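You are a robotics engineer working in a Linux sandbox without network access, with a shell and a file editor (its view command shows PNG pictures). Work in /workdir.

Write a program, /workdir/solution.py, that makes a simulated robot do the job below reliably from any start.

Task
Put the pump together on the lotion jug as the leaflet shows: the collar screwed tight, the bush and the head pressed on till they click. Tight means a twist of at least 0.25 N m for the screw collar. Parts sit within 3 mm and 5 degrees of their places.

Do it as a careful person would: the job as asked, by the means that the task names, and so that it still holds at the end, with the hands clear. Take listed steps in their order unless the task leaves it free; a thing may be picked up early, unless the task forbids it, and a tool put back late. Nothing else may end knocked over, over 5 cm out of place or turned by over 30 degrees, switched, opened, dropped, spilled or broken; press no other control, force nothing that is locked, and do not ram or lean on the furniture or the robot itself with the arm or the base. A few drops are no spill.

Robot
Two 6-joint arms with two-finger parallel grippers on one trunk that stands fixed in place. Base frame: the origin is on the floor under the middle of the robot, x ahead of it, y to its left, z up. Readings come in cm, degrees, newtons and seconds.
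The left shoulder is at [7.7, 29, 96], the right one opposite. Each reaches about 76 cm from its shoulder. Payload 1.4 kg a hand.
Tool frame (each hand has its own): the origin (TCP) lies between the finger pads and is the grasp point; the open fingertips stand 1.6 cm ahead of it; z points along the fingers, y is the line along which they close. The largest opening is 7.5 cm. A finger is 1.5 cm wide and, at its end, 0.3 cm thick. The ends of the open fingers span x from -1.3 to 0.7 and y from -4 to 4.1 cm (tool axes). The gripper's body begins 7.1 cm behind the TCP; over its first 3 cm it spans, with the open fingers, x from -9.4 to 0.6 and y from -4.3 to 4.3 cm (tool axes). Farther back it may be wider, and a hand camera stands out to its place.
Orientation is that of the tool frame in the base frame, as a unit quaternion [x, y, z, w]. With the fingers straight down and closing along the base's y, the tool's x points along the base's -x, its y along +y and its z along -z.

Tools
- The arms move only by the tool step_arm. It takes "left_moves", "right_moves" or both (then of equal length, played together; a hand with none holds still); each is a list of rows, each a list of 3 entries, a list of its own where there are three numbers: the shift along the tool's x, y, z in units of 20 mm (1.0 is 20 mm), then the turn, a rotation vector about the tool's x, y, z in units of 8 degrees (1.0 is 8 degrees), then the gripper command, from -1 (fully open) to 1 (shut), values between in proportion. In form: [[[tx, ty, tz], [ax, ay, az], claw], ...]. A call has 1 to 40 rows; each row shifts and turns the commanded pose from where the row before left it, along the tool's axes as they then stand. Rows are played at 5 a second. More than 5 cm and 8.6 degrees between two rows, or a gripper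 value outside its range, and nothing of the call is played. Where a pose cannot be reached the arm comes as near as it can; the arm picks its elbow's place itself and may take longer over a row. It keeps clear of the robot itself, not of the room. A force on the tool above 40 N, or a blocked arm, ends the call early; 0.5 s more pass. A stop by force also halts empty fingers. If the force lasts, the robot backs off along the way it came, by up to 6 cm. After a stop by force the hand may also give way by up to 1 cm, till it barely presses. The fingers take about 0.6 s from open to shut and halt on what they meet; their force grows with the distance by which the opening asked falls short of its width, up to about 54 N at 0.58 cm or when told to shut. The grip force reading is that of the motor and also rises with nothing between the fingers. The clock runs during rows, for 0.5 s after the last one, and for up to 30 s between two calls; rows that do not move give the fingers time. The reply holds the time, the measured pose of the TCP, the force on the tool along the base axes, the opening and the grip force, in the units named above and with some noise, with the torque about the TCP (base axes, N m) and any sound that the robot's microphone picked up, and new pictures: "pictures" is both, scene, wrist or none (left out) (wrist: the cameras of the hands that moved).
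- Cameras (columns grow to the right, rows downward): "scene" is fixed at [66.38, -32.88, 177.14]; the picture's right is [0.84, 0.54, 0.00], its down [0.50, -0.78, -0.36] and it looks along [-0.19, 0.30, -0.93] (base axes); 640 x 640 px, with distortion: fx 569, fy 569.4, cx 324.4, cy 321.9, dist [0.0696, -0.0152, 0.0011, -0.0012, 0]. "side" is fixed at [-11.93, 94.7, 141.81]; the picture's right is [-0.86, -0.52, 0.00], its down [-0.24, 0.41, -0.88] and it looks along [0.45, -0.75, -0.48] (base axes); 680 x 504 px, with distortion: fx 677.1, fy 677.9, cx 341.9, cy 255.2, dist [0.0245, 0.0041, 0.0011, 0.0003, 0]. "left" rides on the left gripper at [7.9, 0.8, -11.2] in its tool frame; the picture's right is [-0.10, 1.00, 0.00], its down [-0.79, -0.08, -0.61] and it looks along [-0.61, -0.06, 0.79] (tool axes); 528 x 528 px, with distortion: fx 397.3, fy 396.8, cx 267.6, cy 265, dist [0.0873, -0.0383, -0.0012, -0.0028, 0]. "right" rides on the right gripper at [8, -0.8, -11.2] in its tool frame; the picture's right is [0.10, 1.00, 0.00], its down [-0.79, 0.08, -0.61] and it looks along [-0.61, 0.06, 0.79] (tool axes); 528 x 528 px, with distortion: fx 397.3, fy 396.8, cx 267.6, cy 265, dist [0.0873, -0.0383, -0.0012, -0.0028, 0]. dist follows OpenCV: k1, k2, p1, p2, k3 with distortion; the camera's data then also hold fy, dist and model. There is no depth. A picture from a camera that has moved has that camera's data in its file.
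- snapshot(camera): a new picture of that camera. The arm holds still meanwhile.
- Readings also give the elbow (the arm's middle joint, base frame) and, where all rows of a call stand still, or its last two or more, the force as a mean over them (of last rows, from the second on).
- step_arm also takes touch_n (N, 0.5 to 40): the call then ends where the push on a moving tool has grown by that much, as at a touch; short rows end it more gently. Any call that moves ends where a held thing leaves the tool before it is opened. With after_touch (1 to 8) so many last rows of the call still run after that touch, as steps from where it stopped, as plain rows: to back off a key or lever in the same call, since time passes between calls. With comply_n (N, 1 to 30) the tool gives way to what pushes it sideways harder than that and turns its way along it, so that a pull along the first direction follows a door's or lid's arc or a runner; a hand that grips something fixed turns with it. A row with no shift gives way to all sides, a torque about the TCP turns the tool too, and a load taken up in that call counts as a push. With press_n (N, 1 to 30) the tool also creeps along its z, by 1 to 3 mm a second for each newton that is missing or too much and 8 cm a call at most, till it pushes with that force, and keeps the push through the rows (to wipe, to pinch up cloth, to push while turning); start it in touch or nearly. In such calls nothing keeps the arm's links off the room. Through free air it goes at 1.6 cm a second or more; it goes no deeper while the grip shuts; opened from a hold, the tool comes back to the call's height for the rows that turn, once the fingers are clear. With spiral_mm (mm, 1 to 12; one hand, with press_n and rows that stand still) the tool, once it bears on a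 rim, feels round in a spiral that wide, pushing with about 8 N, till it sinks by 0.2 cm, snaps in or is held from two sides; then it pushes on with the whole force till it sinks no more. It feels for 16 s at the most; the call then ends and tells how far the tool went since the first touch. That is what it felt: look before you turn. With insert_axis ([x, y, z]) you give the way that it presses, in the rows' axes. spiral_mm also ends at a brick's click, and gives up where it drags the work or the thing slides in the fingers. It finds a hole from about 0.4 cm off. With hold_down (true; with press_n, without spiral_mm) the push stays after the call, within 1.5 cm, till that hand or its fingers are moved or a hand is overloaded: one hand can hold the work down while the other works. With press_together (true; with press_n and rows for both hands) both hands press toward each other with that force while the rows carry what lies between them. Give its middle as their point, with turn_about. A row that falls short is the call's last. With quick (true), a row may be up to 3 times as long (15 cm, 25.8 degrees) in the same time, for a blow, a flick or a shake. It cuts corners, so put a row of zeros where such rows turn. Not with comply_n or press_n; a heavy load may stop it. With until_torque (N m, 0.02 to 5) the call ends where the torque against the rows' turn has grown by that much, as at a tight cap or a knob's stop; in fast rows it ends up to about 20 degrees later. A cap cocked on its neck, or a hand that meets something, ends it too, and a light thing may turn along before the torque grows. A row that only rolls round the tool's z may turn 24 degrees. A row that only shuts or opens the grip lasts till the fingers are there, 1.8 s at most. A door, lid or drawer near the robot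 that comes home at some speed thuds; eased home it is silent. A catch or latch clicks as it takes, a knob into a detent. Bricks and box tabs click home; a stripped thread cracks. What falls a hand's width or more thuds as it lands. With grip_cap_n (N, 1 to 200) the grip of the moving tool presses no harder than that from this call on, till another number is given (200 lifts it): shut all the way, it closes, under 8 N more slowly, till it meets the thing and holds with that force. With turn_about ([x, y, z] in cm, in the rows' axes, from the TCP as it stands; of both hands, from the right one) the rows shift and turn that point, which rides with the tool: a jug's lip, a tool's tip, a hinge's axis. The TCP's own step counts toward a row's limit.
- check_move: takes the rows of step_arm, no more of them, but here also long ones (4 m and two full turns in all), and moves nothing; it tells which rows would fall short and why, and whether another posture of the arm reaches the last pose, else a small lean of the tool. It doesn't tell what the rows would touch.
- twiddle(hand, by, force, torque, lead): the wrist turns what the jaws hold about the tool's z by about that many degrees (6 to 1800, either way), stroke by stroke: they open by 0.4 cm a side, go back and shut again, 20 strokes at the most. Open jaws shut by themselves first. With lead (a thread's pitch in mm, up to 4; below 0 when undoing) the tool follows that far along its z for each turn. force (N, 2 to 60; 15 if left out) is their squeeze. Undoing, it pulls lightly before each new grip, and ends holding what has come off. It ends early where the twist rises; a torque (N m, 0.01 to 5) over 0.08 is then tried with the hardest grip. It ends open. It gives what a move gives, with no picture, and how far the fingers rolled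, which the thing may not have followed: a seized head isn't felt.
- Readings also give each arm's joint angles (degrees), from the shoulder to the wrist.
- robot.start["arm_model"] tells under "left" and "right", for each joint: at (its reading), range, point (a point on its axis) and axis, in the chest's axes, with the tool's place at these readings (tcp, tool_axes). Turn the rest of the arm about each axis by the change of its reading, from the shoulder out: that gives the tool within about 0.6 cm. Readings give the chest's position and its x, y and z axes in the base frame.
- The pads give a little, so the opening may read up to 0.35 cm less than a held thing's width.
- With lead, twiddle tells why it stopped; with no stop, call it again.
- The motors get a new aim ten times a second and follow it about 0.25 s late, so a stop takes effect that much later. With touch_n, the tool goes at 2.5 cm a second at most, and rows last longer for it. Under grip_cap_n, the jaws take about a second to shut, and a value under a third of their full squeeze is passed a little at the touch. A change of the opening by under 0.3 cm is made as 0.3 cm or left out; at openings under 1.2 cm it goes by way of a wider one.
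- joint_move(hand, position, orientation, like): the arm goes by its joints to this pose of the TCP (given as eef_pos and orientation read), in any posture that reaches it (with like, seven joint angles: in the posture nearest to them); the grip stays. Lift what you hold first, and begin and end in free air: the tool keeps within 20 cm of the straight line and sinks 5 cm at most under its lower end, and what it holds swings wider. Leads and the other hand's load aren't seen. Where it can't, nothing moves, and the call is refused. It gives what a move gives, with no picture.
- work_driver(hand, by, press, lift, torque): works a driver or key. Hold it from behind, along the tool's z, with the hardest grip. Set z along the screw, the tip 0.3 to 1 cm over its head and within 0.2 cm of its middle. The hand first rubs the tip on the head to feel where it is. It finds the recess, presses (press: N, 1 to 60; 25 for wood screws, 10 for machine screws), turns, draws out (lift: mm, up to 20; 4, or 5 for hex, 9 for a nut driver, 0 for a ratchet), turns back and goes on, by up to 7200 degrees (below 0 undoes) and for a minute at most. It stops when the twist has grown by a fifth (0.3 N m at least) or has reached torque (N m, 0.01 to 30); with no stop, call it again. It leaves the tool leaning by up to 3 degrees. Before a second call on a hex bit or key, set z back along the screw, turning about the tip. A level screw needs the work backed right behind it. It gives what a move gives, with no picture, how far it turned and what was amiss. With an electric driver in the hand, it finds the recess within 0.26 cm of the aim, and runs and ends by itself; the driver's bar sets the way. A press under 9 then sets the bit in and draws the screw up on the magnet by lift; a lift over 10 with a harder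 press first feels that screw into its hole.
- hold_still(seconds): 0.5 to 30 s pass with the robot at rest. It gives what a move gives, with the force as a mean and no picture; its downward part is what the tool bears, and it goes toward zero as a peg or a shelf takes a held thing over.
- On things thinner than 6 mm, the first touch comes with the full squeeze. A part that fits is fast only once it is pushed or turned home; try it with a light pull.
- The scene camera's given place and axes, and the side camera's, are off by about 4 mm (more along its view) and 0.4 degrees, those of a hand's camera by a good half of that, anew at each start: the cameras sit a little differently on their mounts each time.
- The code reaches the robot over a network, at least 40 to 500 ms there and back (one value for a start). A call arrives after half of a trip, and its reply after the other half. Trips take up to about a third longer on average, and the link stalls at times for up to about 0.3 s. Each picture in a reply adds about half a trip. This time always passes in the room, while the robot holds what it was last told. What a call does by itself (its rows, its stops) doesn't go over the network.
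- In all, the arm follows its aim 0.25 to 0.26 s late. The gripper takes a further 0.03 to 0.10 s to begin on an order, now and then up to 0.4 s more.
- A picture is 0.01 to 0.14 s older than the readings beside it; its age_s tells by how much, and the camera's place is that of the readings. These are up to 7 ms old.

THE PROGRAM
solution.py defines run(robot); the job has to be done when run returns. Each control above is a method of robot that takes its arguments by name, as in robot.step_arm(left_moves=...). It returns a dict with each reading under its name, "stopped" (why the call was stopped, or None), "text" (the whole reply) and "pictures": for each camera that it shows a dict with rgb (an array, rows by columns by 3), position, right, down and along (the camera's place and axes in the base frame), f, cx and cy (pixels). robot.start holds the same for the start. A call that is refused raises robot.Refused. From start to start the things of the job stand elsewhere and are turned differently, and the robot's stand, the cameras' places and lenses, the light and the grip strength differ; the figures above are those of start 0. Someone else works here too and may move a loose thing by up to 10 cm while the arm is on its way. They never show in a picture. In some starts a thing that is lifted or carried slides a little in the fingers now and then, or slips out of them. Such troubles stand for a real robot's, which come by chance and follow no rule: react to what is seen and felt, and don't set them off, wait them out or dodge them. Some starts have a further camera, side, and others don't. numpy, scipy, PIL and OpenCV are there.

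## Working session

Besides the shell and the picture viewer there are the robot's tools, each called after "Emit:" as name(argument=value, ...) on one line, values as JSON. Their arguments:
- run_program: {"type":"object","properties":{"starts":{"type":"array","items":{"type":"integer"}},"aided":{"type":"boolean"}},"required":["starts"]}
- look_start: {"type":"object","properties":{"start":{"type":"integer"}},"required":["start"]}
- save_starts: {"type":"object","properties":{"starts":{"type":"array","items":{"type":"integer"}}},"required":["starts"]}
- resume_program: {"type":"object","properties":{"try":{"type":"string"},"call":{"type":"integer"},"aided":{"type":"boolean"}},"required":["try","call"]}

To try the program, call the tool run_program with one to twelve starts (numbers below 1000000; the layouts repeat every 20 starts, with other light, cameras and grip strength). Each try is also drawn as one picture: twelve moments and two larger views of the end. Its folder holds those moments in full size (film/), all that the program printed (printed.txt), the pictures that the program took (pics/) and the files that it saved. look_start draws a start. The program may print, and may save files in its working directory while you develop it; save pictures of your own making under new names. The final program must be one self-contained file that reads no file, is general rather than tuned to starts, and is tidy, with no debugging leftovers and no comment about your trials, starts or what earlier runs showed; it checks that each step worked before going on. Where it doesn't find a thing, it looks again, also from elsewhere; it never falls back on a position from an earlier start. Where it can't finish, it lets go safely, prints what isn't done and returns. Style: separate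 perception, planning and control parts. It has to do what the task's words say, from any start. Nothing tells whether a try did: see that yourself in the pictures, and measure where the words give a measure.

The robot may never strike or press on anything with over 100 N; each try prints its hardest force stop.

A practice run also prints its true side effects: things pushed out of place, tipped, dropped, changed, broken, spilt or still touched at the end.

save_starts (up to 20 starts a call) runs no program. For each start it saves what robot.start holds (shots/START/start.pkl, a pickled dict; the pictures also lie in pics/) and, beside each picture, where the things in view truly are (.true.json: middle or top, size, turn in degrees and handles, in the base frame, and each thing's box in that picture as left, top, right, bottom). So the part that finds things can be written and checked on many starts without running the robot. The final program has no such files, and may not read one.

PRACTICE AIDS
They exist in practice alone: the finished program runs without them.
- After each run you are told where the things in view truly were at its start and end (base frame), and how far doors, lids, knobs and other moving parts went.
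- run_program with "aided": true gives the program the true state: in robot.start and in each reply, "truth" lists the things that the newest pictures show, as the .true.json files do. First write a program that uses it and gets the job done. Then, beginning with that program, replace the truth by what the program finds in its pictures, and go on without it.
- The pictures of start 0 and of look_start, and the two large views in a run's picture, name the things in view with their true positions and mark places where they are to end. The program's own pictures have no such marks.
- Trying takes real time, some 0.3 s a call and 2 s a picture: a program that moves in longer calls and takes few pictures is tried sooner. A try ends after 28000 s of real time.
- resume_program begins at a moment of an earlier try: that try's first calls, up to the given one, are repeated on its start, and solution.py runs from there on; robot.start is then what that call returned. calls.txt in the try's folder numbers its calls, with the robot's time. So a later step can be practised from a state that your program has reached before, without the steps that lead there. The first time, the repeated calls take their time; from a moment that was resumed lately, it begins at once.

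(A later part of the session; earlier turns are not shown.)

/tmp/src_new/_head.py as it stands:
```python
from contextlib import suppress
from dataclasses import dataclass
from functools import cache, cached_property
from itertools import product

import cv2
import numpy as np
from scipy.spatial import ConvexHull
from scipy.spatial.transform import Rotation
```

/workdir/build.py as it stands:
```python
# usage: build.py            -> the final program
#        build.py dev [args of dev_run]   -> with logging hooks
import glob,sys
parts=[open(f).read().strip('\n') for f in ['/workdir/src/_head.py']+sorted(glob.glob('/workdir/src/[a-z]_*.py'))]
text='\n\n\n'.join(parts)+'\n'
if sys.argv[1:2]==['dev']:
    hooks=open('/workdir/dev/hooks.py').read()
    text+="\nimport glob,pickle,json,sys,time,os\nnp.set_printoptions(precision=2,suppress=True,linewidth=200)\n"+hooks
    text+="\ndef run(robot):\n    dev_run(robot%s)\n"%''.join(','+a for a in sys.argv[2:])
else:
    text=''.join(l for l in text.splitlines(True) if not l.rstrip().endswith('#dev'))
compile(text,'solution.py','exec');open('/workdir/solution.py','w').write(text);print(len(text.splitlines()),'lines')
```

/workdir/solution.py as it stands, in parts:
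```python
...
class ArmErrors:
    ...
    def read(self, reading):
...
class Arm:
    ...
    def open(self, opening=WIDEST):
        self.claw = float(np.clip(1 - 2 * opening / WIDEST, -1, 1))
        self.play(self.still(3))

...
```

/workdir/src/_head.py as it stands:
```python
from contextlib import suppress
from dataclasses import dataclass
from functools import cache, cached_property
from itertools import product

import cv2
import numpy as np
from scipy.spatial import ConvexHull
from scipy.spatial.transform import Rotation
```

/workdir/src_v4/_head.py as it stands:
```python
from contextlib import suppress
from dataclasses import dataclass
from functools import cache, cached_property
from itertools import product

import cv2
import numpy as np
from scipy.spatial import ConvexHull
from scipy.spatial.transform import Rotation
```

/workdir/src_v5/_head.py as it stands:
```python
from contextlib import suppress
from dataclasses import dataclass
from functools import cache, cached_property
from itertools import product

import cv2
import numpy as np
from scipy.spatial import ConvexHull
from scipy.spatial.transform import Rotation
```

```bash
cd /workdir; cat src/a_geometry.py src/c_kinematics.py
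```

```text
# ======================================================================================
# Geometry: frames and solids (lengths in cm, angles in radians unless named otherwise)
# ======================================================================================

UP = np.array([0.0, 0.0, 1.0])
DEG = np.pi / 180


def unit(v):
    v = np.asarray(v, float)
    return v / np.maximum(np.linalg.norm(v, axis=-1, keepdims=True), 1e-12)


def size(v):
    return float(np.linalg.norm(v))


def skew(v):
    return np.array([[0, -v[2], v[1]], [v[2], 0, -v[0]], [-v[1], v[0], 0.0]])


def rot(vector):
    return cv2.Rodrigues(np.asarray(vector, float))[0]


def rot_vector(R):
    return Rotation.from_matrix(R[:3, :3]).as_rotvec()


def rot_between(a, b):
    """The smallest rotation that takes direction a to direction b."""
    a, b = unit(a), unit(b)
    axis = np.cross(a, b)
    if np.linalg.norm(axis) < 1e-9:
        axis = np.cross(a, [0.6, 0.8, 0.01])
    return rot(unit(axis) * angle_between(a, b))


def angle_between(a, b):
    return float(np.arccos(np.clip(unit(a) @ unit(b), -1, 1)))


def wrap(angle):
    return (angle + np.pi) % (2 * np.pi) - np.pi


def heading(v):
    return float(np.arctan2(v[1], v[0]))


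def turn_onto(axis, a, b):
    """The angle about an axis that brings a nearest to b."""
    flat = np.sum(a * b, -1) - np.sum(a * axis, -1) * np.sum(b * axis, -1)
    return np.arctan2(np.sum(np.cross(a, b) * axis, -1), flat)


def turns(axis, angles):
    """A stack of rotations about one axis."""
    cross, angles = skew(axis), np.asarray(angles)[..., None, None]
    return np.eye(3) + np.sin(angles) * cross + (1 - np.cos(angles)) * (cross @ cross)


def frame(p=(0, 0, 0), R=None):
    T = np.eye(4)
    T[:3, 3] = p
    if R is not None:
        T[:3, :3] = R
    return T


def spin(angle, axis=UP):
    return frame(R=rot(np.asarray(axis) * angle))


def inv(T):
    return frame(-T[:3, :3].T @ T[:3, 3], T[:3, :3].T)


def apply(T, points):
    return np.asarray(points) @ T[:3, :3].T + T[:3, 3]


def nudge(T, step):
    """T shifted by step[:3] and turned by step[3:] about its own origin, in its parent's axes."""
    return frame(T[:3, 3] + step[:3], rot(step[3:]) @ T[:3, :3])


def gap(A, B):
    """The step that nudges A onto B."""
    return np.r_[B[:3, 3] - A[:3, 3], rot_vector(B[:3, :3] @ A[:3, :3].T)]


def carry(origin, point):
    """The matrix that turns a step about one origin into the same step about another point."""
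    matrix = np.eye(6)
    matrix[:3, 3:] = -skew(np.subtract(point, origin))
    return matrix


def both(T):
    """The matrix that takes a step from T's axes to its parent's."""
    matrix = np.zeros((6, 6))
    matrix[:3, :3] = matrix[3:, 3:] = T[:3, :3]
    return matrix


def spread(shift, turn_degrees):
    """A covariance of steps, from standard deviations for all axes or for each."""
    return np.diag(np.r_[np.broadcast_to(shift, 3), np.broadcast_to(turn_degrees, 3) * DEG] ** 2)


def restated(covariance, T):
    """A covariance in T's axes, restated in its parent's."""
    return both(T) @ covariance @ both(T).T


def along(a, b, spacing):
    """Shares of the way from a to b, about a spacing apart."""
    n = max(1, int(round(np.linalg.norm(np.subtract(b, a)) / spacing)))
    return (np.arange(n) + 0.5) / n


class Lathe:
    """A turned solid, from an anticlockwise (radius, height) profile; a slot may open toward +x."""

    SIDES, CELL, MARGIN = 48, 0.02, 0.6

    def __init__(self, profile, place=None, slot=0.0):
        self.profile = np.array(profile, float)
        self.place = np.eye(4) if place is None else place
        self.back, self.slot = inv(self.place), slot
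        r, z = self.profile.T
        self.centre = apply(self.place, [0, 0, (z.min() + z.max()) / 2])
        self.radius = float(np.hypot(r, z - (z.min() + z.max()) / 2).max())
        self.low = np.array([0.0, z.min() - self.MARGIN])
        self.high = np.array([r.max(), z.max()]) + self.MARGIN
        self.field = self._distance_field()
        self.angles = np.linspace(slot, 2 * np.pi - slot, self.SIDES + 1)

    def _distance_field(self):
        r, z = (np.arange(a, b + self.CELL, self.CELL) for a, b in zip(self.low, self.high))
        grid = np.stack(np.meshgrid(r + 1e-4, z + 1e-4, indexing="ij"), -1)
        nearest, inside = np.full(grid.shape[:2], np.inf), np.zeros(grid.shape[:2], bool)
        for a, b in zip(self.profile, np.roll(self.profile, -1, 0)):
            if a[0] == b[0] == 0:
                continue
            share = np.clip((grid - a) @ (b - a) / ((b - a) @ (b - a)), 0, 1)
            nearest = np.minimum(nearest, np.linalg.norm(grid - a - share[..., None] * (b - a), axis=-1))
            if a[1] != b[1]:
                across = a[0] + (grid[..., 1] - a[1]) * (b[0] - a[0]) / (b[1] - a[1])
                inside ^= ((a[1] > grid[..., 1]) != (b[1] > grid[..., 1])) & (grid[..., 0] < across)
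        return np.where(inside, -nearest, nearest)

    def distance(self, points):
        p = apply(self.back, points)
        r, z = np.hypot(p[..., 0], p[..., 1]), p[..., 2]
        rc, zc = np.minimum(r, self.high[0]), np.clip(z, self.low[1], self.high[1])
        d = self.field[(rc / self.CELL + 0.5).astype(int), ((zc - self.low[1]) / self.CELL + 0.5).astype(int)]
        d = d + np.hypot(r - rc, z - zc)
        if self.slot:
            d = np.maximum(d, p[..., 0] * np.sin(self.slot) - np.abs(p[..., 1]) * np.cos(self.slot))
        return d

    def blocks(self, points, eye):
        """Which of the points the solid hides from the eye."""
        length = np.linalg.norm(eye - points, axis=1)
        ways = (eye - points) / length[:, None]
        middle = np.sum((self.centre - points) * ways, 1)
        square = self.radius ** 2 - np.sum((self.centre - points) ** 2, 1) + middle ** 2
        half = np.sqrt(np.maximum(square, 0))
        first, last = np.maximum(middle - half, 0), np.minimum(middle + half, length)
        hidden = np.zeros(len(points), bool)
        live = np.flatnonzero(first < last)
        at = first[live]
        while len(live):
            d = self.distance(points[live] + ways[live] * at[:, None])
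            hidden[live[d < -0.025]] = True
            at = at + np.maximum(d, 0.07)
            go_on = (d >= -0.025) & (at < last[live])
            live, at = live[go_on], at[go_on]
        return hidden

    def _turned(self, rz, angles):
        return np.column_stack([rz[0] * np.cos(angles), rz[0] * np.sin(angles), np.full(len(angles), rz[1])])

    def _sides(self):
        ends = np.roll(self.profile, -1, 0)
        return self.profile, ends, unit((ends - self.profile) @ [[0, -1], [1, 0]])

    def edges(self, spacing):
        """Rows of point, tangent and the two normals that meet there."""
        starts, ends, normals = self._sides()
        rows, half = [], (self.angles[1] - self.angles[0]) / 2
        for i, (a, b, n) in enumerate(zip(starts, ends, normals)):
            if a[0] > 0:
                span = self.angles[-1] - self.angles[0]
                t = self.angles[0] + span * along(0, span * a[0], spacing)
                rows.append([self._turned(a, t), self._turned((1, 0), t + np.pi / 2),
                             self._turned(normals[i - 1], t), self._turned(n, t)])
            if abs(n[0]) < 0.05 or a[0] == b[0] == 0:
                continue
            t = self.angles if self.slot else self.angles[1:]
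            before, after = self._turned(n, t - half), self._turned(n, t + half)
            if self.slot:
                before[0], after[-1] = self._turned((1, 0), t[[0, -1]] + [-np.pi / 2, np.pi / 2])
            for share in along(a, b, spacing):
                rows.append([self._turned(a + share * (b - a), t), self._turned(unit(b - a), t), before, after])
        rows = np.concatenate([np.stack(row, 1) for row in rows]) @ self.place[:3, :3].T
        rows[:, 0] += self.place[:3, 3]
        return rows

    def skin(self, spacing):
        """Rows of surface point and normal."""
        rows, span = [], self.angles[-1] - self.angles[0]
        for a, b, n in zip(*self._sides()):
            for share in along(a, b, spacing) if a[0] + b[0] > 0 else []:
                rz = a + share * (b - a)
                t = self.angles[0] + span * along(0, span * rz[0], spacing)
                rows.append(np.stack([self._turned(rz, t), self._turned(n, t)], 1))
        rows = np.concatenate(rows) @ self.place[:3, :3].T
        rows[:, 0] += self.place[:3, 3]
        return rows

    def corners(self):
        return apply(self.place, np.concatenate([self._turned(rz, self.angles[::2]) for rz in self.profile]))


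class Coil(Lathe):
    """A spring: a cylinder to the touch, a thin wire to the eye."""

    def __init__(self, radius, length, wire, coils, end_coils):
        r, z = radius + wire / 2, (length + wire) / 2
        super().__init__([(0, -z), (r, -z), (r, z), (0, z)])
        t = np.linspace(0, coils, 640)
        height = np.interp(t, [0, end_coils, coils - end_coils, coils], np.array([-1, -0.975, 0.975, 1]) * length / 2)
        self.wire = np.column_stack([radius * np.cos(2 * np.pi * t), radius * np.sin(2 * np.pi * t), height])

    def edges(self, spacing):
        outward = unit(self.wire * [1, 1, 0])
        return np.stack([self.wire, unit(np.gradient(self.wire, axis=0)), outward, -outward], 1)


class Hull:
    """The convex solid spanned by some points."""

    def __init__(self, points):
        self.hull = ConvexHull(np.array(points, float))
        self.planes = np.unique(self.hull.equations.round(5), axis=0)
        self.centre = (self.hull.min_bound + self.hull.max_bound) / 2
        self.radius = float(np.linalg.norm(self.hull.points - self.centre, axis=1).max())

    def distance(self, points):
        return (points @ self.planes[:, :3].T + self.planes[:, 3]).max(-1)

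    def blocks(self, points, eye):
        here = points @ self.planes[:, :3].T + self.planes[:, 3] + 0.02
        there = self.planes[:, :3] @ eye + self.planes[:, 3] + 0.02
        cut = here / np.where(np.abs(here - there) < 1e-9, 1e-9, here - there)
        enter, leave = np.where(here > 0, cut, 0).max(1), np.where(there > 0, cut, 1).min(1)
        return (enter < leave) & ~((here > 0) & (there > 0)).any(1)

    def edges(self, spacing):
        rows, normals = [], self.hull.equations[:, :3]
        for i, (corners, others) in enumerate(zip(self.hull.simplices, self.hull.neighbors)):
            for k, j in enumerate(others):
                if j > i and normals[i] @ normals[j] < 0.99999:
                    a, b = self.hull.points[np.delete(corners, k)]
                    rows += [[a + s * (b - a), unit(b - a), normals[i], normals[j]] for s in along(a, b, spacing)]
        return np.array(rows)

    def skin(self, spacing):
        rows, random = [], np.random.default_rng(0)
        for corners, plane in zip(self.hull.points[self.hull.simplices], self.hull.equations):
            area = np.linalg.norm(np.cross(corners[1] - corners[0], corners[2] - corners[0])) / 2
            count = int(area / spacing ** 2 + random.random())
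            rows += [[p, plane[:3]] for p in random.dirichlet([1, 1, 1], count) @ corners]
        return np.array(rows).reshape(-1, 2, 3)

    def corners(self):
        return self.hull.points[self.hull.vertices]


def box(xs, ys, zs):
    return Hull([(x, y, z) for x in xs for y in ys for z in zs])


def rod(radius, a, b):
    length = np.linalg.norm(np.subtract(b, a))
    return Lathe([(0, 0), (radius, 0), (radius, length), (0, length)], frame(a, rot_between(UP, np.subtract(b, a))))


def sphere(radius):
    t = np.linspace(0, np.pi, 25)
    return Lathe(np.column_stack([np.sin(t).round(9), -np.cos(t)]) * radius)


class Shape:
    """A union of solids, with its edges and its skin sampled."""

    def __init__(self, solids, spacing=0.12, skin_spacing=0.3):
        self.solids, self.spacing, self.see_through = solids, spacing, isinstance(solids[0], Coil)
        self.edges = np.concatenate([self._outside(solid, solid.edges(spacing)) for solid in solids])
        self.creased = np.sum(self.edges[:, 2] * self.edges[:, 3], 1) < np.cos(28 * DEG)
        self.skin = np.concatenate([self._outside(solid, solid.skin(skin_spacing)) for solid in solids])
        self.corners = np.concatenate([solid.corners() for solid in solids])
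        self.centre = (self.corners.min(0) + self.corners.max(0)) / 2
        self.radius = float(np.linalg.norm(self.corners - self.centre, axis=1).max())

    def _outside(self, owner, rows):
        for solid in self.solids:
            if solid is not owner:
                rows = rows[solid.distance(rows[:, 0]) > -0.03]
        return rows

    def distance(self, points):
        return np.min([solid.distance(points) for solid in self.solids], axis=0)

    def blocks(self, points, eye):
        hidden = np.zeros(len(points), bool)
        ways = points - eye
        for solid in self.solids:
            share = np.clip(ways @ (solid.centre - eye) / np.sum(ways ** 2, 1), 0, 1)
            near = ~hidden & (np.linalg.norm(eye + share[:, None] * ways - solid.centre, axis=1) < solid.radius)
            if near.any():
                hidden[near] = solid.blocks(points[near], eye)
        return hidden

    def outline(self, eye):
        """The edges that face the eye as a rim or a crease, and which of them are rims."""
        to_eye = eye - self.edges[:, 0]
        first, second = (np.einsum("ij,ij->i", to_eye, self.edges[:, k]) > 0 for k in (2, 3))
        rim = first != second
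        chosen = np.flatnonzero(rim | (first & self.creased))
        return chosen, rim[chosen]
# ======================================================================================
# Geometry: the arms
# ======================================================================================

HANDS = ("left", "right")
JOINTS = [0, 1, 3, 4, 5, 6]
ACROSS = np.array([0.0, 1.0, 0.0])
TIGHTEST_ELBOW = 156 * DEG      # beyond this the wrist comes too near the shoulder
FARTHEST_ACROSS = 71 * DEG      # beyond this the arm comes too near the trunk
CAMERA_PLACE = np.array([8.0, 0.0, -11.2, 1.0])
SHOULDER_GAP = 10.0             # how far the hand's camera has to keep from the upright through the shoulder
ROOM_PER_CM = 4.5 * DEG         # what spare reach is worth, against a joint's spare travel


def other(hand):
    return HANDS[hand == "left"]


def tool_pose(reply, hand):
    return frame(reply[hand + "_eef_pos"], Rotation.from_quat(reply[hand + "_orientation"]).as_matrix())


def joint_angles(reply, hand):
    return np.array(reply[hand + "_joint angles"], float)[JOINTS] * DEG


def pointing(azimuth, lean):
    """The tool's frame with the fingers down, swung toward the azimuth by the lean."""
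    return spin(azimuth) @ spin(-lean, ACROSS) @ np.diag([-1.0, 1, -1, 1])


class Chain:
    """An arm's kinematics as its motors know them: a yaw, three pitches, a sway and a roll."""

    def __init__(self, model, chest):
        self.zero = np.array(model["at"])[JOINTS] * DEG
        self.limits = np.array(model["range"])[JOINTS].T * DEG
        self.limits[1, [0, 2]] = np.minimum(self.limits[1, [0, 2]], [FARTHEST_ACROSS, TIGHTEST_ELBOW])
        self.points = apply(chest, np.array(model["point"])[JOINTS])
        self.axes = unit(np.array(model["axis"])[JOINTS]) @ chest[:3, :3].T
        self.tool = chest @ frame(model["tcp"], Rotation.from_matrix(np.array(model["tool_axes"]).T).as_matrix())
        self.base = self.points[0]
        self.cross = np.array([skew(axis) for axis in self.axes])
        self.cross2 = self.cross @ self.cross
        self.plane = frame(self.base, rot(UP * turn_onto(UP, ACROSS, self.axes[1])))
        reach = np.linalg.lstsq(self.axes[4:].T * [1, -1], self.points[5] - self.points[4], rcond=None)[0]
        self.wrist = self.points[4] + reach[0] * self.axes[4]

    def links(self, q):
        """The tool's pose, and a point on and the direction of each joint's axis."""
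        angle = (q - self.zero)[:, None, None]
        steps = np.tile(np.eye(4), (6, 1, 1))
        steps[:, :3, :3] += np.sin(angle) * self.cross + (1 - np.cos(angle)) * self.cross2
        steps[:, :3, 3] = self.points - np.einsum("nij,nj->ni", steps[:, :3, :3], self.points)
        for i in range(1, 6):
            steps[i] = steps[i - 1] @ steps[i]
        rotations = steps[:, :3, :3]
        return (steps[5] @ self.tool, np.einsum("nij,nj->ni", rotations, self.points) + steps[:, :3, 3],
                np.einsum("nij,nj->ni", rotations, self.axes))

    def pose(self, q):
        return self.links(q)[0]

    def jacobian(self, q):
        pose, points, axes = self.links(q)
        return np.hstack([np.cross(axes, pose[:3, 3] - points), axes]).T

    def solve(self, poses, offsets=0.0):
        """Joint angles for one pose or a stack of them, and the angle left to the nearest limit."""
        moved = inv(self.plane) @ poses @ inv(self.tool)
        wrist = moved[..., :3, :3] @ self.wrist + moved[..., :3, 3]
        yaw = np.arctan2(wrist[..., 1], wrist[..., 0])
        turned = turns(UP, -yaw) @ moved[..., :3, :3] @ self.plane[:3, :3]
        sway_axis, roll_axis = self.axes[4:] @ self.plane[:3, :3]
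        aim = turned @ roll_axis
        sway = np.arcsin(np.clip(aim[..., 1], -1, 1)) - np.arcsin(roll_axis[1])
        sway = sway * np.sign(np.cross(sway_axis, roll_axis)[1])
        pitch = turn_onto(ACROSS, turns(sway_axis, sway) @ roll_axis, aim)
        rest = turns(sway_axis, -sway) @ turns(ACROSS, -pitch) @ turned
        roll = turn_onto(roll_axis, sway_axis, rest @ sway_axis)

        spots = apply(inv(self.plane), [*self.points[1:4], self.wrist]) @ [1, 0, -1j]
        upper, fore, last = np.diff(spots)
        span = np.hypot(wrist[..., 0], wrist[..., 1]) - 1j * wrist[..., 2] - spots[0] - last * np.exp(1j * pitch)
        cosine = (np.abs(span) ** 2 - abs(upper) ** 2 - abs(fore) ** 2) / (2 * abs(upper * fore))
        bend = np.arccos(np.clip(cosine, -1, 1))
        elbow = bend - np.angle(fore / upper)
        shoulder = np.angle(span / (upper + fore * np.exp(1j * elbow)))
        changes = [yaw * self.axes[0, 2], shoulder, elbow, pitch - shoulder - elbow, sway, roll]
        q = wrap(self.zero + np.stack(changes, -1) - offsets)
        room = np.minimum(q - self.limits[0], self.limits[1] - q).min(-1)
        camera = poses[..., :2, :] @ CAMERA_PLACE - self.base[:2]
        spare = np.minimum(abs(upper) + abs(fore) - np.abs(span) - 0.2, np.linalg.norm(camera, axis=-1) - SHOULDER_GAP)
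        return q, np.minimum(room, spare * ROOM_PER_CM)
```

```bash
cd /workdir; cat src/d_view.py src/e_belief.py; sed -n 1,68p src/g_finder.py; sed -n 97,200p src/g_finder.py
```

```text
# ======================================================================================
# Perception 1: pictures, and fitting a shape's outline to them
# ======================================================================================

BINS = 8


class Picture:
    """One picture with its lens. Points are given in the camera's frame."""

    def __init__(self, data):
        self.rgb = np.ascontiguousarray(data["rgb"])
        self.focal = np.array([data["f"], data.get("fy", data["f"])], float)
        self.middle = np.array([data["cx"], data["cy"]], float)
        self.dist = np.array(data.get("dist", np.zeros(5)), float)
        self.size = np.array(self.rgb.shape[1::-1])
        axes = np.column_stack([data["right"], data["down"], data["along"]])
        self.told_pose = frame(data["position"], Rotation.from_matrix(axes).as_matrix())

    @cached_property
    def edges(self):
        return Relief.of_edges(self.rgb)

    @cached_property
    def wires(self):
        return Relief.of_wires(self.rgb)

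    def project(self, points):
        xy = np.clip(points[..., :2] / np.maximum(points[..., 2:], 0.1), -1.1, 1.1)
        x, y = xy[..., 0], xy[..., 1]
        k1, k2, p1, p2, k3 = self.dist
        r2 = x * x + y * y
        radial = 1 + r2 * (k1 + r2 * (k2 + r2 * k3))
        bent = [x * radial + 2 * p1 * x * y + p2 * (r2 + 2 * x * x),
                y * radial + 2 * p2 * x * y + p1 * (r2 + 2 * y * y)]
        return np.stack(bent, -1) * self.focal + self.middle

    def rays(self, pixels):
        K = np.array([[self.focal[0], 0, self.middle[0]], [0, self.focal[1], self.middle[1]], [0, 0, 1]])
        xy = cv2.undistortPoints(np.array(pixels, float).reshape(-1, 1, 2), K, self.dist)[:, 0]
        return np.column_stack([xy, np.ones(len(xy))])

    def holds(self, pixels, border=2):
        return np.all((pixels >= border) & (pixels <= self.size - 1 - border), axis=-1)

    def flow(self, points, origin):
        """How the points' pixels move with a step (shift, turn about origin) of their body."""
        to_pixel = np.zeros((len(points), 2, 3))
        to_pixel[:, 0, 0] = to_pixel[:, 1, 1] = 1
        to_pixel[:, :, 2] = -points[:, :2] / points[:, 2:]
        to_pixel *= (self.focal / points[:, 2:])[:, :, None]
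        return np.concatenate([to_pixel, np.cross((points - origin)[:, None], to_pixel)], 2)


def sample(image, pixels, method=cv2.INTER_LINEAR):
    pixels = np.asarray(pixels, np.float32)
    flat = pixels.reshape(-1, 2)
    rows = np.resize(flat, (len(flat) // 512 + 1, 512, 2))
    values = cv2.remap(image, rows, None, method, borderMode=cv2.BORDER_REPLICATE)
    return values.reshape(-1, *image.shape[2:])[:len(flat)].reshape(pixels.shape[:-1] + image.shape[2:])


def direction_bin(normals):
    return np.round(np.arctan2(normals[:, 1], normals[:, 0]) / np.pi * BINS).astype(int) % BINS


class Relief:
    """For each pixel, how strongly and in which direction a line passes: xx, xy and yy of a tensor."""

    def __init__(self, tensor):
        self.tensor = np.dstack(tensor).astype(np.float32)
        self.floor = max(1.6, 1.6 * float(np.sqrt(np.median(self.tensor[::4, ::4, 0]))))
        self.nearness = {}

    @classmethod
    def of_edges(cls, rgb):
        soft = cv2.GaussianBlur(rgb.astype(np.float32), (0, 0), 0.6)
        gx, gy = (cv2.Scharr(soft, cv2.CV_32F, dx, 1 - dx, scale=1 / 32) for dx in (1, 0))
        return cls([np.einsum("ijk,ijk->ij", a, b) for a, b in ((gx, gx), (gx, gy), (gy, gy))])

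    @classmethod
    def of_wires(cls, rgb):
        soft = cv2.GaussianBlur(np.sqrt(rgb[..., 0].astype(np.float32)), (0, 0), 0.9)
        xx, xy, yy = (cv2.Sobel(soft, cv2.CV_32F, dx, 2 - dx, scale=-12) for dx in (2, 1, 0))
        split = np.hypot(xx - yy, 2 * xy) + 1e-6
        power = np.maximum(xx + yy + split, 0) ** 2 / 8
        return cls([power * (1 + (xx - yy) / split), power * 2 * xy / split, power * (1 - (xx - yy) / split)])

    def peaks(self, pixels, normals, reach):
        """Offsets and worth of the clearest lines across each pixel, within reach."""
        offsets = np.arange(-reach - 1, reach + 1.01, 0.5)
        spots = (pixels[:, None, None] + normals[:, None, None] * offsets[:, None, None]
                 + (normals @ [[0, 1], [-1, 0]])[:, None, None] * np.array([-1.5, 0, 1.5])[:, None])
        xx, xy, yy = sample(self.tensor, spots, cv2.INTER_CUBIC).mean(2).transpose(2, 0, 1)
        c, s = normals[:, :1], normals[:, 1:]
        power = c * c * xx + 2 * c * s * xy + s * s * yy
        across, lengthwise = np.sqrt(np.maximum(power, 0)), np.sqrt(np.maximum(xx + yy - power, 0))
        before, here, after = across[:, :-2], across[:, 1:-1], across[:, 2:]
        clear = np.maximum(here - 1.3 * lengthwise[:, 1:-1], 0)
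        worth = np.where((here > before) & (here >= after), clear ** 2 / (clear ** 2 + (2 * self.floor) ** 2), 0)
        worth *= np.minimum(1, 0.5 + here / np.maximum(here.max(1, keepdims=True), 1e-6))
        exact = offsets[1:-1] + 0.25 * (after - before) / np.maximum(2 * here - before - after, 1e-6)
        best = np.argsort(-worth, 1)[:, :4]
        return np.take_along_axis(np.clip(exact, -99, 99), best, 1), np.take_along_axis(worth, best, 1)

    def near_line(self, blur):
        """For each of some directions, how near (0 to 255) each pixel is to a line that lies across it."""
        if not self.nearness:
            xx, xy, yy = cv2.split(cv2.blur(self.tensor, (3, 3)))
            self.nearness[0] = []
            for angle in np.arange(BINS) * np.pi / BINS:
                c, s = np.float32(np.cos(angle)), np.float32(np.sin(angle))
                across = c * c * xx + 2 * c * s * xy + s * s * yy
                clear = np.maximum(across - 4 * (xx + yy - across), 0)
                self.nearness[0].append((255 * clear / (clear + np.float32(2.5 * self.floor) ** 2)).astype(np.uint8))
        if blur not in self.nearness:
            disc = cv2.getStructuringElement(cv2.MORPH_ELLIPSE, (2 * blur - 1,) * 2)
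            self.nearness[blur] = np.array([cv2.GaussianBlur(cv2.dilate(layer, disc), (0, 0), 0.7 * blur)
                                            for layer in self.nearness[0]])
        return self.nearness[blur]


class Outline:
    """The visible edge points of a shape that stands at a pose in the camera's frame."""

    def __init__(self, picture, shape, pose, hidden=None, most=320):
        eye = inv(pose)[:3, 3]
        chosen, rim = shape.outline(eye)
        points = apply(pose, shape.edges[chosen, 0])
        seen = (points[:, 2] > 3) & picture.holds(picture.project(points))
        chosen, rim, points = chosen[seen], rim[seen], points[seen]
        spacing = shape.spacing * picture.focal[0] / np.median(points[:, 2]) if len(points) else 1
        count = min(int(len(points) * min(1, spacing / 2)), 2 * most)
        keep = np.random.default_rng(0).permutation(len(points))[:count]
        keep = keep if shape.see_through else keep[~shape.blocks(shape.edges[chosen[keep], 0], eye)]
        unhidden = len(keep)
        keep = keep[~hidden(points[keep])] if hidden else keep
        self.share_seen, self.share_framed = len(keep) / max(unhidden, 1), seen.mean()
        keep = keep[:most]
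        self.picture, self.index = picture, chosen[keep]
        self.points, self.tangents = shape.edges[self.index, 0], shape.edges[self.index, 1]
        self.rim = rim[keep]
        self.weights = np.where(self.rim, 1.0, 0.6)

    def __len__(self):
        return len(self.points)

    def seen_at(self, pose):
        """Pixels, their normals, and their flow with a step of the pose."""
        points = apply(pose, self.points)
        flow = self.picture.flow(points, pose[:3, 3])
        tangents = unit(np.einsum("nij,nj->ni", flow[:, :, :3], self.tangents @ pose[:3, :3].T))
        return self.picture.project(points), tangents @ [[0, -1], [1, 0]], flow


def silhouette(shape, pose):
    """Points in the camera's frame whose pixels a shape covers, and points whose pixels lie just around it."""
    centre, back, step = apply(pose, shape.centre), inv(pose), (shape.radius + 0.5) / 13
    grid = np.stack(np.meshgrid(np.arange(-13, 14), np.arange(-13, 14), 0), -1).reshape(-1, 3) * step
    grid = grid @ rot_between(UP, centre).T + centre
    covered = shape.blocks(apply(back, 2 * grid), back[:3, 3])
    away = cv2.distanceTransform((~covered).astype(np.uint8).reshape(27, 27), cv2.DIST_L2, 3).ravel() * step
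    return grid[covered], grid[(away > 0.2) & (away < 0.5 + step)]


@dataclass
class Fit:
    """A pose in the camera's frame, and what the picture says about steps from it."""
    pose: np.ndarray
    support: float = 0.0
    count: int = 0
    share_seen: float = 0.0
    share_framed: float = 0.0
    surprise: float = 0.0
    information: np.ndarray = None
    pull: np.ndarray = None


class Fitter:
    """Fits one shape to one picture, given a guess of its pose and that guess's covariance."""

    def __init__(self, picture, relief, shape, guess, covariance, hidden):
        self.picture, self.relief, self.shape, self.hidden = picture, relief, shape, hidden
        self.guess, self.covariance = guess, covariance + 1e-10 * np.eye(6)

    def outline(self, pose):
        return Outline(self.picture, self.shape, pose, self.hidden)

    def best(self, tries=3):
        outline = self.outline(self.guess)
        if len(outline) < 8:
            return Fit(self.guess)
        fits = [self.settle(start, reach) for start, reach in self.starts(outline, tries)]
        return max(fits, key=lambda fit: fit.support - 0.004 * fit.surprise)

    def starts(self, outline, tries):
        """Promising poses, from a random search over what the covariance allows."""
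        pixels, normals, flow = (a[:110] for a in outline.seen_at(self.guess))
        weights = outline.weights[:110] / outline.weights[:110].sum()
        root = np.linalg.cholesky(self.covariance)
        sway = np.einsum("ni,nij->nj", normals, flow) @ root
        _, sizes, modes = np.linalg.svd(sway / np.sqrt(len(sway)), full_matrices=False)
        if sizes[0] < 1.2:
            return [(self.guess, 3)]
        sizes, modes = sizes[sizes > 0.4], modes[sizes > 0.4]
        moves = (flow @ root @ modes.T).reshape(-1, len(modes)).T.astype(np.float32)
        layer, random = direction_bin(normals), np.random.default_rng(0)
        count = int(np.clip(500 * np.prod(np.maximum(sizes / 6, 1)), 900, 8000))
        draws = np.vstack([np.zeros(len(modes)), random.normal(size=(count, len(modes))) * 1.4])
        for blur in [b for b in (8, 4, 2) if b < 0.6 * sizes[0]] + [1]:
            spots = pixels + (draws.astype(np.float32) @ moves).reshape(len(draws), -1, 2)
            spots = np.clip(spots + 0.5, 0, self.picture.size - 1).astype(np.int32)
            score = self.relief.near_line(blur)[layer, spots[..., 1], spots[..., 0]] @ weights / 255
            ranked = draws[np.argsort(0.004 * np.sum(draws ** 2, 1) - score)]
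            leaders = distinct(ranked[:150], sizes, 1.5 * blur + 1, 10)
            jitter = random.normal(size=(len(leaders), 70, len(modes))) * np.minimum(0.6 * blur / sizes, 0.7)
            jitter[:, 0] = 0
            draws = (leaders[:, None] + jitter).reshape(-1, len(modes))
        return [(nudge(self.guess, root @ modes.T @ draw), 4) for draw in leaders[:tries]]

    def settle(self, pose, reach):
        """Robust least squares between the outline and the nearest clear edges."""
        stiffness = np.linalg.inv(self.covariance)
        fit = Fit(pose)
        for stage, width in enumerate((reach / 2, 1.0, 0.7)):
            if stage < 2:
                outline = self.outline(pose)
            if len(outline) < 8:
                return fit
            pixels, normals, flow = outline.seen_at(pose)
            offsets, worth = self.relief.peaks(pixels, normals, int(np.ceil(2 * width)) + 1)
            worth = worth * self.picture.holds(pixels)[:, None]
            J = np.einsum("ni,nij->nj", normals, flow)
            rows, prior, step = np.arange(len(J)), gap(pose, self.guess), np.zeros(6)
            for _ in range(5):
                match = worth / (1 + ((offsets - (J @ step)[:, None]) / width) ** 2) ** 2
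                nearest = match.argmax(1)
                weights = match[rows, nearest] * outline.weights / (1.2 * width) ** 2
                information, pull = (J.T * weights) @ J, (J.T * weights) @ offsets[rows, nearest]
                step = np.linalg.solve(information + stiffness, pull + stiffness @ prior)
            pose = nudge(pose, step)
        misses = offsets - (J @ step)[:, None]
        hits = (np.minimum(1, 1.5 * worth) * np.exp(-(misses / 1.2) ** 4)).max(1)
        off = gap(self.guess, pose)
        return Fit(pose, float(np.average(hits, weights=outline.weights)), len(outline), outline.share_seen,
                   outline.share_framed, float(off @ stiffness @ off), information, pull - information @ step)


def distinct(ranked, scales, apart, most):
    """The first rows that lie apart from all those before them."""
    chosen, free = [], np.ones(len(ranked), bool)
    while free.any() and len(chosen) < most:
        chosen.append(ranked[free.argmax()])
        free &= np.linalg.norm((ranked - chosen[-1]) * scales, axis=1) > apart
    return np.array(chosen)
# ======================================================================================
# Perception 2: one Kalman filter over the arms' errors, the cameras and all things
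# ======================================================================================

class ArmErrors:
    """How a tool's true pose differs from its reading.

    The values are: the base's shift (3) and turn (3), the joints' offsets (6), the sag of elbow and
    wrist and the sway's gain (3), the links' lengths (3), and the joints' present play (6).
    """

    PLAY = np.array([0.15, 0.08, 0.07, 0.12, 0.08, 0.08]) * DEG
    SIGMA = np.r_[0.7, 0.5, 0.3, np.array([0.4, 0.5, 0.6, 0.05, 0.5, 0.2, 2.3, 2.3, 2.3, 0.2, 0.35, 0.15]) * DEG,
                  0.09, 0.09, 0.09, PLAY]
    USUAL = np.r_[0, 0, 0, np.array([0, -0.9, 0, 0, 0.7, 0, 0, 0, 0, 0.1, 0.75, -0.27]) * DEG, np.zeros(9)]

    def __init__(self, chain, reading):
        self.chain, self.values = chain, self.USUAL.copy()
        self.read(reading)

    def read(self, reading):
        self.reading, self.q = reading, self.chain.solve(reading)[0]
        tool, points, axes = self.chain.links(self.q)
        palm = apply(tool, [-3, 0, -9])
        loads = [0.8 * (points[3] - points[2]) / 2 + 0.5 * (points[4] - points[2]) + 0.6 * (palm - points[2]),
                 0.5 * (points[4] - points[3]) + 0.6 * (palm - points[3])]
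        self.loading = np.zeros((6, 3))
        self.loading[[2, 3, 4], [0, 1, 2]] = [*(np.cross(loads, -UP) @ axes[2] / 20), self.q[4] - np.pi / 2]
        self.lengths = unit(np.diff(points[1:5], axis=0)).T

    def base(self):
        return nudge(frame(self.chain.base), self.values[:6]) @ frame(-self.chain.base)

    def offsets(self):
        return self.values[6:12] + self.loading @ self.values[12:15] + self.values[18:]

    def locate(self):
        """The true pose, and how it moves with the values."""
        q = self.q + self.offsets()
        pose = self.base() @ self.chain.pose(q) @ inv(self.chain.pose(self.q)) @ self.reading
        pose[:3, 3] += self.lengths @ self.values[15:18]
        J = self.chain.jacobian(q)
        stretch = np.vstack([self.lengths, np.zeros((3, 3))])
        return pose, np.hstack([carry(self.chain.base, pose[:3, 3]), J, J @ self.loading, stretch, J])

    def pose_at(self, q):
        return self.base() @ self.chain.pose(q + self.offsets())

    def solve(self, poses):
        """Joint readings at which the tool truly has these poses, and the angle left to a limit."""
        return self.chain.solve(inv(self.base()) @ poses, self.offsets())


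class Belief:
    """Poses, each relative to a parent (None is the base), with one covariance over all their steps."""

    def __init__(self):
        self.arms, self.poses, self.parents, self.slots = {}, {}, {}, {}
        self.covariance = np.zeros((0, 0))

    def _reset(self, name, block):
        if name not in self.slots:
            self.slots[name] = slice(len(self.covariance), len(self.covariance) + len(block))
            self.covariance = np.pad(self.covariance, (0, len(block)))
        slot = self.slots[name]
        self.covariance[slot] = self.covariance[:, slot] = 0
        self.covariance[slot, slot] = block

    def add_arm(self, hand, arm):
        self.arms[hand] = arm
        self._reset(hand, np.diag(arm.SIGMA ** 2))

    def put(self, name, pose, covariance, parent=None):
        """Starts afresh with a pose; the covariance is in the thing's own axes."""
        self.poses[name], self.parents[name] = pose, parent
        self._reset(name, restated(covariance, pose))

    def forget(self, name):
        self.poses.pop(name, None)
        self.parents.pop(name, None)

    def loosen(self, name, covariance):
        """Allows for the thing having moved; the covariance is in its own axes."""
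        self.covariance[self.slots[name], self.slots[name]] += restated(covariance, self.poses[name])

    def distrust(self, hand):
        """Allows for what was learnt about an arm being wrong."""
        self.covariance[self.slots[hand], self.slots[hand]] += np.diag(ArmErrors.SIGMA ** 2)

    def saved(self):
        return dict(self.poses), self.covariance.copy(), {hand: arm.values.copy() for hand, arm in self.arms.items()}

    def restore(self, saved):
        self.poses, self.covariance = dict(saved[0]), saved[1].copy()
        for hand, values in saved[2].items():
            self.arms[hand].values = values.copy()

    def arm_moved(self, hand, travel):
        """Once the arm has moved, each joint rests anywhere in its play."""
        arm, slot = self.arms[hand], self.slots[hand]
        kept, play = np.exp(-(travel + 0.15 * travel.max()) / (3 * arm.PLAY)), np.arange(slot.stop - 6, slot.stop)
        arm.values[-6:] *= kept
        self.covariance[play] *= kept[:, None]
        self.covariance[:, play] *= kept
        self.covariance[play, play] += (1 - kept ** 2) * arm.PLAY ** 2

    def locate(self, name):
        """The pose in the base frame, and how it moves with the whole state."""
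        J = np.zeros((6, len(self.covariance)))
        if name is None:
            return np.eye(4), J
        if name in self.arms:
            pose, J[:, self.slots[name]] = self.arms[name].locate()
            return pose, J
        parent, J = self.locate(self.parents[name])
        pose = parent @ self.poses[name]
        J = carry(parent[:3, 3], pose[:3, 3]) @ J
        J[:, self.slots[name]] += both(parent)
        return pose, J

    def pose(self, name):
        return self.locate(name)[0]

    def between(self, viewer, name):
        """The pose in the viewer's frame, and how it moves with the whole state."""
        (A, JA), (B, JB) = self.locate(viewer), self.locate(name)
        return inv(A) @ B, both(A).T @ (JB - carry(A[:3, 3], B[:3, 3]) @ JA)

    def doubt(self, viewer, name):
        J = self.between(viewer, name)[1]
        return J @ self.covariance @ J.T

    def attach(self, name, parent):
        """From now on the thing moves with this parent."""
        pose, J = self.between(parent, name)
        change = np.eye(len(self.covariance))
        change[self.slots[name]] = J
        self.covariance = change @ self.covariance @ change.T
        self.poses[name], self.parents[name] = pose, parent

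    def correct(self, J, misses, noise):
        reach = self.covariance @ J.T
        gain = np.linalg.solve(J @ reach + noise, reach.T).T
        step = gain @ misses
        self.covariance -= gain @ reach.T
        self.covariance = (self.covariance + self.covariance.T) / 2
        for hand, arm in self.arms.items():
            arm.values += step[self.slots[hand]]
        for name, pose in self.poses.items():
            self.poses[name] = nudge(pose, step[self.slots[name]])

    def constrain(self, viewer, name, rule, sigma):
        """Takes in that rule(pose in the viewer's frame) is zero, within sigma."""
        pose, J = self.between(viewer, name)
        value = np.atleast_1d(rule(pose))
        slopes = np.array([(np.atleast_1d(rule(nudge(pose, step))) - value) / 1e-4 for step in np.eye(6) * 1e-4])
        self.correct(slopes.T @ J, -value, np.diag(np.broadcast_to(sigma, value.shape) ** 2))

    def absorb(self, camera, name, fit, nuisance):
        """Takes in a fit; the nuisance is the covariance of the errors that it cannot know of."""
        pose, J = self.between(camera, name)
        sizes, axes = np.linalg.eigh(fit.information * 0.3)
        sizes, axes = sizes[sizes > 1], axes[:, sizes > 1]
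        H = (axes * np.sqrt(sizes)).T
        misses = H @ gap(pose, fit.pose) + axes.T @ fit.pull * 0.3 / np.sqrt(sizes)
        self.correct(H @ J, misses, np.eye(len(H)) + H @ nuisance @ H.T)
# ======================================================================================
# Perception 4: finding things whose place is not known
# ======================================================================================

def line_score(relief, pixels, normals, weights, blur):
    """How well outlines (rows of pixels) lie on the picture's lines, from 0 to 1."""
    nearness = relief.near_line(blur)
    spots = np.clip(pixels + 0.5, 0, np.array(nearness.shape[:0:-1]) - 1).astype(np.int32)
    return nearness[direction_bin(normals), spots[..., 1], spots[..., 0]] @ (weights / weights.sum() / 255)


def find_furniture(view, name, height, xs, ys):
    """Searches a range of the table for a thing that stands about square to the robot."""
    back, ranked = inv(view.pose), []
    middle = np.array([np.mean(xs), np.mean(ys), TABLE + height])
    shifts = table_grid(xs, ys, 0.7, height).reshape(-1, 3) - middle
    for yaw in np.arange(-21, 22, 3) * DEG:
        pose = back @ frame(middle) @ spin(yaw)
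        outline = Outline(view.picture, SHAPES[name], pose, most=120)
        if len(outline) > 20:
            pixels = view.picture.project(apply(pose, outline.points) + (shifts @ back[:3, :3].T)[:, None])
            scores = line_score(view.picture.edges, pixels, outline.seen_at(pose)[1], outline.weights, 2)
            ranked += [(-scores[k], *(middle + shifts[k]), yaw) for k in np.argsort(-scores)[:8]]
    found = []
    for _, *place, yaw in distinct(np.array(sorted(ranked)), [0, 1, 1, 0, 12], 1.5, 4):
        guess = back @ frame(place) @ spin(yaw)
        doubt = restated(spread((0.6, 0.6, 0.02), (0.02, 0.02, 2.5)), guess) + spread((0, 0, 0.6), 0)
        fit = view.fit(name, guess, doubt)
        if fit.support > 0.5 and fit.share_seen > 0.3 and (name not in PAINTED or view.colour_shares(name, fit.pose)[0] > 0.4):
            found.append((fit, frame(place) @ spin(yaw)))
    if found:
        fit, pose = max(found, key=lambda each: each[0].support)
        view.belief.put(name, pose, spread((3, 3, 0.01), (0.01, 0.01, 5)))
        view.take_in(name, fit)
    return bool(found)


def find_workplace(view):
    """Finds the jug, then its holder, the leaflet and the boards, unless they still stand where they stood."""
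    scene = view.scene

    def unknown(name):
        return not scene.knows(name) or view.measure(name) is False

    if unknown("jug") and not find_furniture(view, "jug", NECK_HEIGHT, (30, 62), (-22, 22)) and not scene.knows("jug"):
        return False
    x, y = scene.pose("jug")[:2, 3]
    for name, height, xs, ys in (("holder", 0, (-1.5, 1.5), (-1.5, 1.5)), ("leaflet", 0, (27, 45), (-18, 18)),
                                 ("left board", BOARD_THICKNESS, (-14, 16), (16, 44)),
                                 ("right board", BOARD_THICKNESS, (-14, 16), (-44, -16))):
        if unknown(name):
            find_furniture(view, name, height, np.add(xs, x), np.add(ys, y))
    return all(map(scene.knows, FURNITURE))


def likely_spots(view, name):
    """Points just over the table where the picture has a patch of a part's colour, the most promising first."""
    cell, radius = 0.3, min(SHAPES[name].radius, 3.0)
    grid = table_grid((view.scene.front_edge(), 90), (-62, 62), cell, 1.5)
    free = view.sees(grid[::2, ::2], [name])[1].astype(np.uint8)
    free = cv2.erode(free, np.ones((2, 2))).repeat(2, 0).repeat(2, 1)[:grid.shape[0], :grid.shape[1]]
    likeness = view.likeness(name, view.picture.project(apply(inv(view.pose), grid)))
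    score = (cv2.GaussianBlur(likeness * free, (0, 0), 0.55 * radius / cell)
             - 1.3 * cv2.GaussianBlur(likeness, (0, 0), 1.8 * radius / cell))
    peaks = (score > 0.03) & (score == cv2.dilate(score, np.ones((7, 7))))
    return list(distinct(grid[peaks][np.argsort(-score[peaks])], 1, radius + 0.5, 6 if radius < 1.5 else 3))


            score = lines + inside - around
            yield score.max(), frame(shifts[score.argmax()]) @ pose


def ways_to_lie(view, name, pose):
    """A guessed pose moved along the line of sight onto what is under it, level or propped up, with its doubts."""
    points, sight = apply(pose, SHAPES[name].skin[:, 0]), view.pose[:3, 3] - pose[:3, 3]
    floors = np.unique(view.scene.support(points, fixtures=True))

    def resting_at(floor):
        return frame(sight / sight[2] * (floor - points[:, 2].min())) @ pose

    for floor in floors[:3]:
        yield resting_at(floor), level_doubts(name, pose, 0.4, 8), 0.06
    if not view.scene.lies_level(name, pose) or PARTS[name].form == "keyed" and tilt(pose) > 0.01:
        yield resting_at(floors[0] + 0.3), doubts(name, 0.4, 8, rolled=True), 0.0


def as_before(scene, name, pose):
    """The clip looks the same upside down. Where it has fallen over, it is taken to have turned as little as can be."""
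    before = scene.last_pose(name)
    turned = name == "clip" and before is not None and tilt(pose) > 45 * DEG and pose[:3, 2] @ before[:3, 2] < 0
    return pose @ FLIP if turned else pose


def sightings(view, name):
    """The fits of a loose part that a picture bears out, each with its worth, its guess and that guess's doubts."""
    spots = [spot for spot in likely_spots(view, name) if size(spot - view.pose[:3, 3]) < FARTHEST]
    guesses = sorted((guess for spot in spots for guess in guesses_at(view, name, spot)), key=lambda guess: -guess[0])
    for pose, slack, bonus in [way for score, pose in guesses[:6] if score > 0.8 * guesses[0][0]
                               for way in ways_to_lie(view, name, as_before(view.scene, name, pose))]:
        guess = inv(view.pose) @ pose
        covariance = restated(slack + doubts(name, 0.15, 0.7), guess)
        fit = view.fit(name, guess, covariance)
        if fit.support < 0.35:
            continue
        fit = view.fit(name, fit.pose, covariance / 4)
        inside, around = view.colour_shares(name, fit.pose)
        strain = gap(guess, fit.pose) @ np.linalg.pinv(covariance) @ gap(guess, fit.pose)
        points = apply(view.pose @ fit.pose, SHAPES[name].skin[:, 0])
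        sunk = np.mean(view.scene.support(points, fixtures=True) > points[:, 2] + 0.3)
        if (fit.support > (0.45 if shiny(name) else 0.62) and inside > max(0.3, (3.5 if shiny(name) else 1.8) * around)
                and strain < 18 and fit.count > 14 and fit.share_seen > 0.7 and fit.share_framed > 0.85):
            yield fit.support + 0.7 * (inside - around) - 0.004 * strain - sunk + bonus, fit, pose, slack


def find_part(view, name, beat=0.0):
    """Searches a picture for a loose part, and enters it in the scene if a fit beats the support given."""
    better = [sighting for sighting in sightings(view, name) if sighting[1].support > beat]
    _, fit, pose, slack = max(better, key=lambda sighting: sighting[0], default=[None] * 4)
    if fit is not None:
        view.belief.put(name, pose, slack + level_doubts(name, pose, 2.0, 30))
        view.take_in(name, fit)
        view.measure(name)
    return fit is not None


def shows_at(view, name, point):
    """Whether a small part's colour shows in a level opening of its own size."""
    disc = SHAPES[name].skin[:, 0] * [0.8, 0.8, 0]
    pixels, seen = view.sees(point + disc + 0.05 * UP, [name])
    log("  shows", name, seen.mean(), view.likeness(name, pixels).mean())  #dev
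    return seen.mean() > 0.5 and view.likeness(name, pixels[seen]).mean() > 0.12


def find_on_jug(views, name, poses):
    """Enters a part as resting on the jug, at the one of the poses that the pictures best bear out, if any."""
    belief, slack = views[0].belief, doubts(name, (0.15, 0.15, 0.25), (3, 3, 8), rolled=True)

    def worth(view, pose):
        guess = inv(view.pose) @ pose
        fit = view.fit(name, guess, restated(slack, guess))
        return min(fit.count / 80, 1) * (fit.support - 0.4 if view.bears_out(name, fit) else -0.15)

    scores = [sum(worth(view, pose) for view in views) for pose in poses]
    if max(scores) > 0.04:
        belief.put(name, inv(belief.pose("jug")) @ poses[np.argmax(scores)], slack, "jug")
        for view in views:
            view.measure(name)
    return max(scores) > 0.04
```

```bash
cd /workdir; python build.py >/dev/null; python - <<'EOF'
import ast,re,collections
s=open('/workdir/solution.py').read();t=ast.parse(s)
words=collections.Counter(re.findall(r'\w+',s))
for n in ast.walk(t):
    if isinstance(n,(ast.FunctionDef,ast.ClassDef)):
        if words[n.name]<2: print('unused',n.name)
    if isinstance(n,ast.FunctionDef):
        used={x.id for x in ast.walk(n) if isinstance(x,ast.Name) and isinstance(x.ctx,ast.Load)}
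        for a in n.args.args:
            if a.arg not in used and a.arg!='self': print('unused arg',n.name,a.arg)
        for x in ast.walk(n):
            if isinstance(x,ast.Name) and isinstance(x.ctx,ast.Store) and x.id not in used and x.id!='_': print('unused local',n.name,x.id)
    if isinstance(n,ast.Attribute) and isinstance(n.ctx,ast.Store) and words[n.attr]<2: print('unused attr',n.attr)
for n in t.body:
    if isinstance(n,ast.Assign):
        for x in ast.walk(n):
            if isinstance(x,ast.Name) and isinstance(x.ctx,ast.Store) and words[x.id]<2: print('unused const',x.id)
L=[len(l) for l in s.splitlines()];print([(k,sum(x>k for x in L)) for k in (110,120,125,130,140)])
for i,l in enumerate(s.splitlines()):
    if len(l)>125: print(i+1,len(l),l.strip()[:60])
EOF
```

```text
unused joint_angles
unused local stand_down arm
unused run
unused arg edges spacing
unused rays
unused __len__
[(110, 125), (120, 27), (125, 18), (130, 7), (140, 3)]
432 140 onto="jug", seat=0.15, meets=0.0, let_go=(0.4, 0.55, 0.7), g
437 139 onto="jug", seat=-4.45, meets=6.05, safe=5.6, let_go=(2.8, 3
442 133 onto="barrel", seat=-5.4, meets=7.0, let_go=(7.9, 8.2), grip
446 154 onto="barrel", seat=-3.2, meets=7.05, safe=6.3, let_go=(4.8,
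456 130 onto="piston", seat=1.67, meets=5.3, safe=4.3, let_go=(0.7, 
464 128 onto="piston", seat=5.2, meets=0.8, let_go=(1.4, 1.55, 1.7),
469 133 onto="piston", seat=3.55, meets=3.45, safe=2.5, let_go=(0.15
475 147 onto="piston", seat=6.12, meets=1.3, safe=1.1, let_go=(0.0,)
1036 126 return np.stack(np.meshgrid(np.arange(*xs, spacing), np.aran
1141 127 return level_doubts(name, self.pose(name), *((0.4, 7) if nam
1350 127 if fit.support > 0.5 and fit.share_seen > 0.3 and (name not 
1521 129 return np.vstack([shape.corners, thinned(points[near_tip], 0
1797 144 return cost + 1.5 * (np.arccos(-tools[:, 2, 2]) - 20 * DEG) 
1815 126 self.holds = [Hold(frame(-pose[:3, 3]) if PARTS[name].form =
1959 127 return {hand: [OnTable(self.scene, hand, self.name, pose, ho
1991 128 sites.append(OnTable(scene, hand, name, stood_at(name, tool 
2638 127 return [lifted(frame(middle()) @ spin(angle * share) @ frame
2656 127 tight = stopped and height < 0.3 and any(arm.twist(arc(-degr
```

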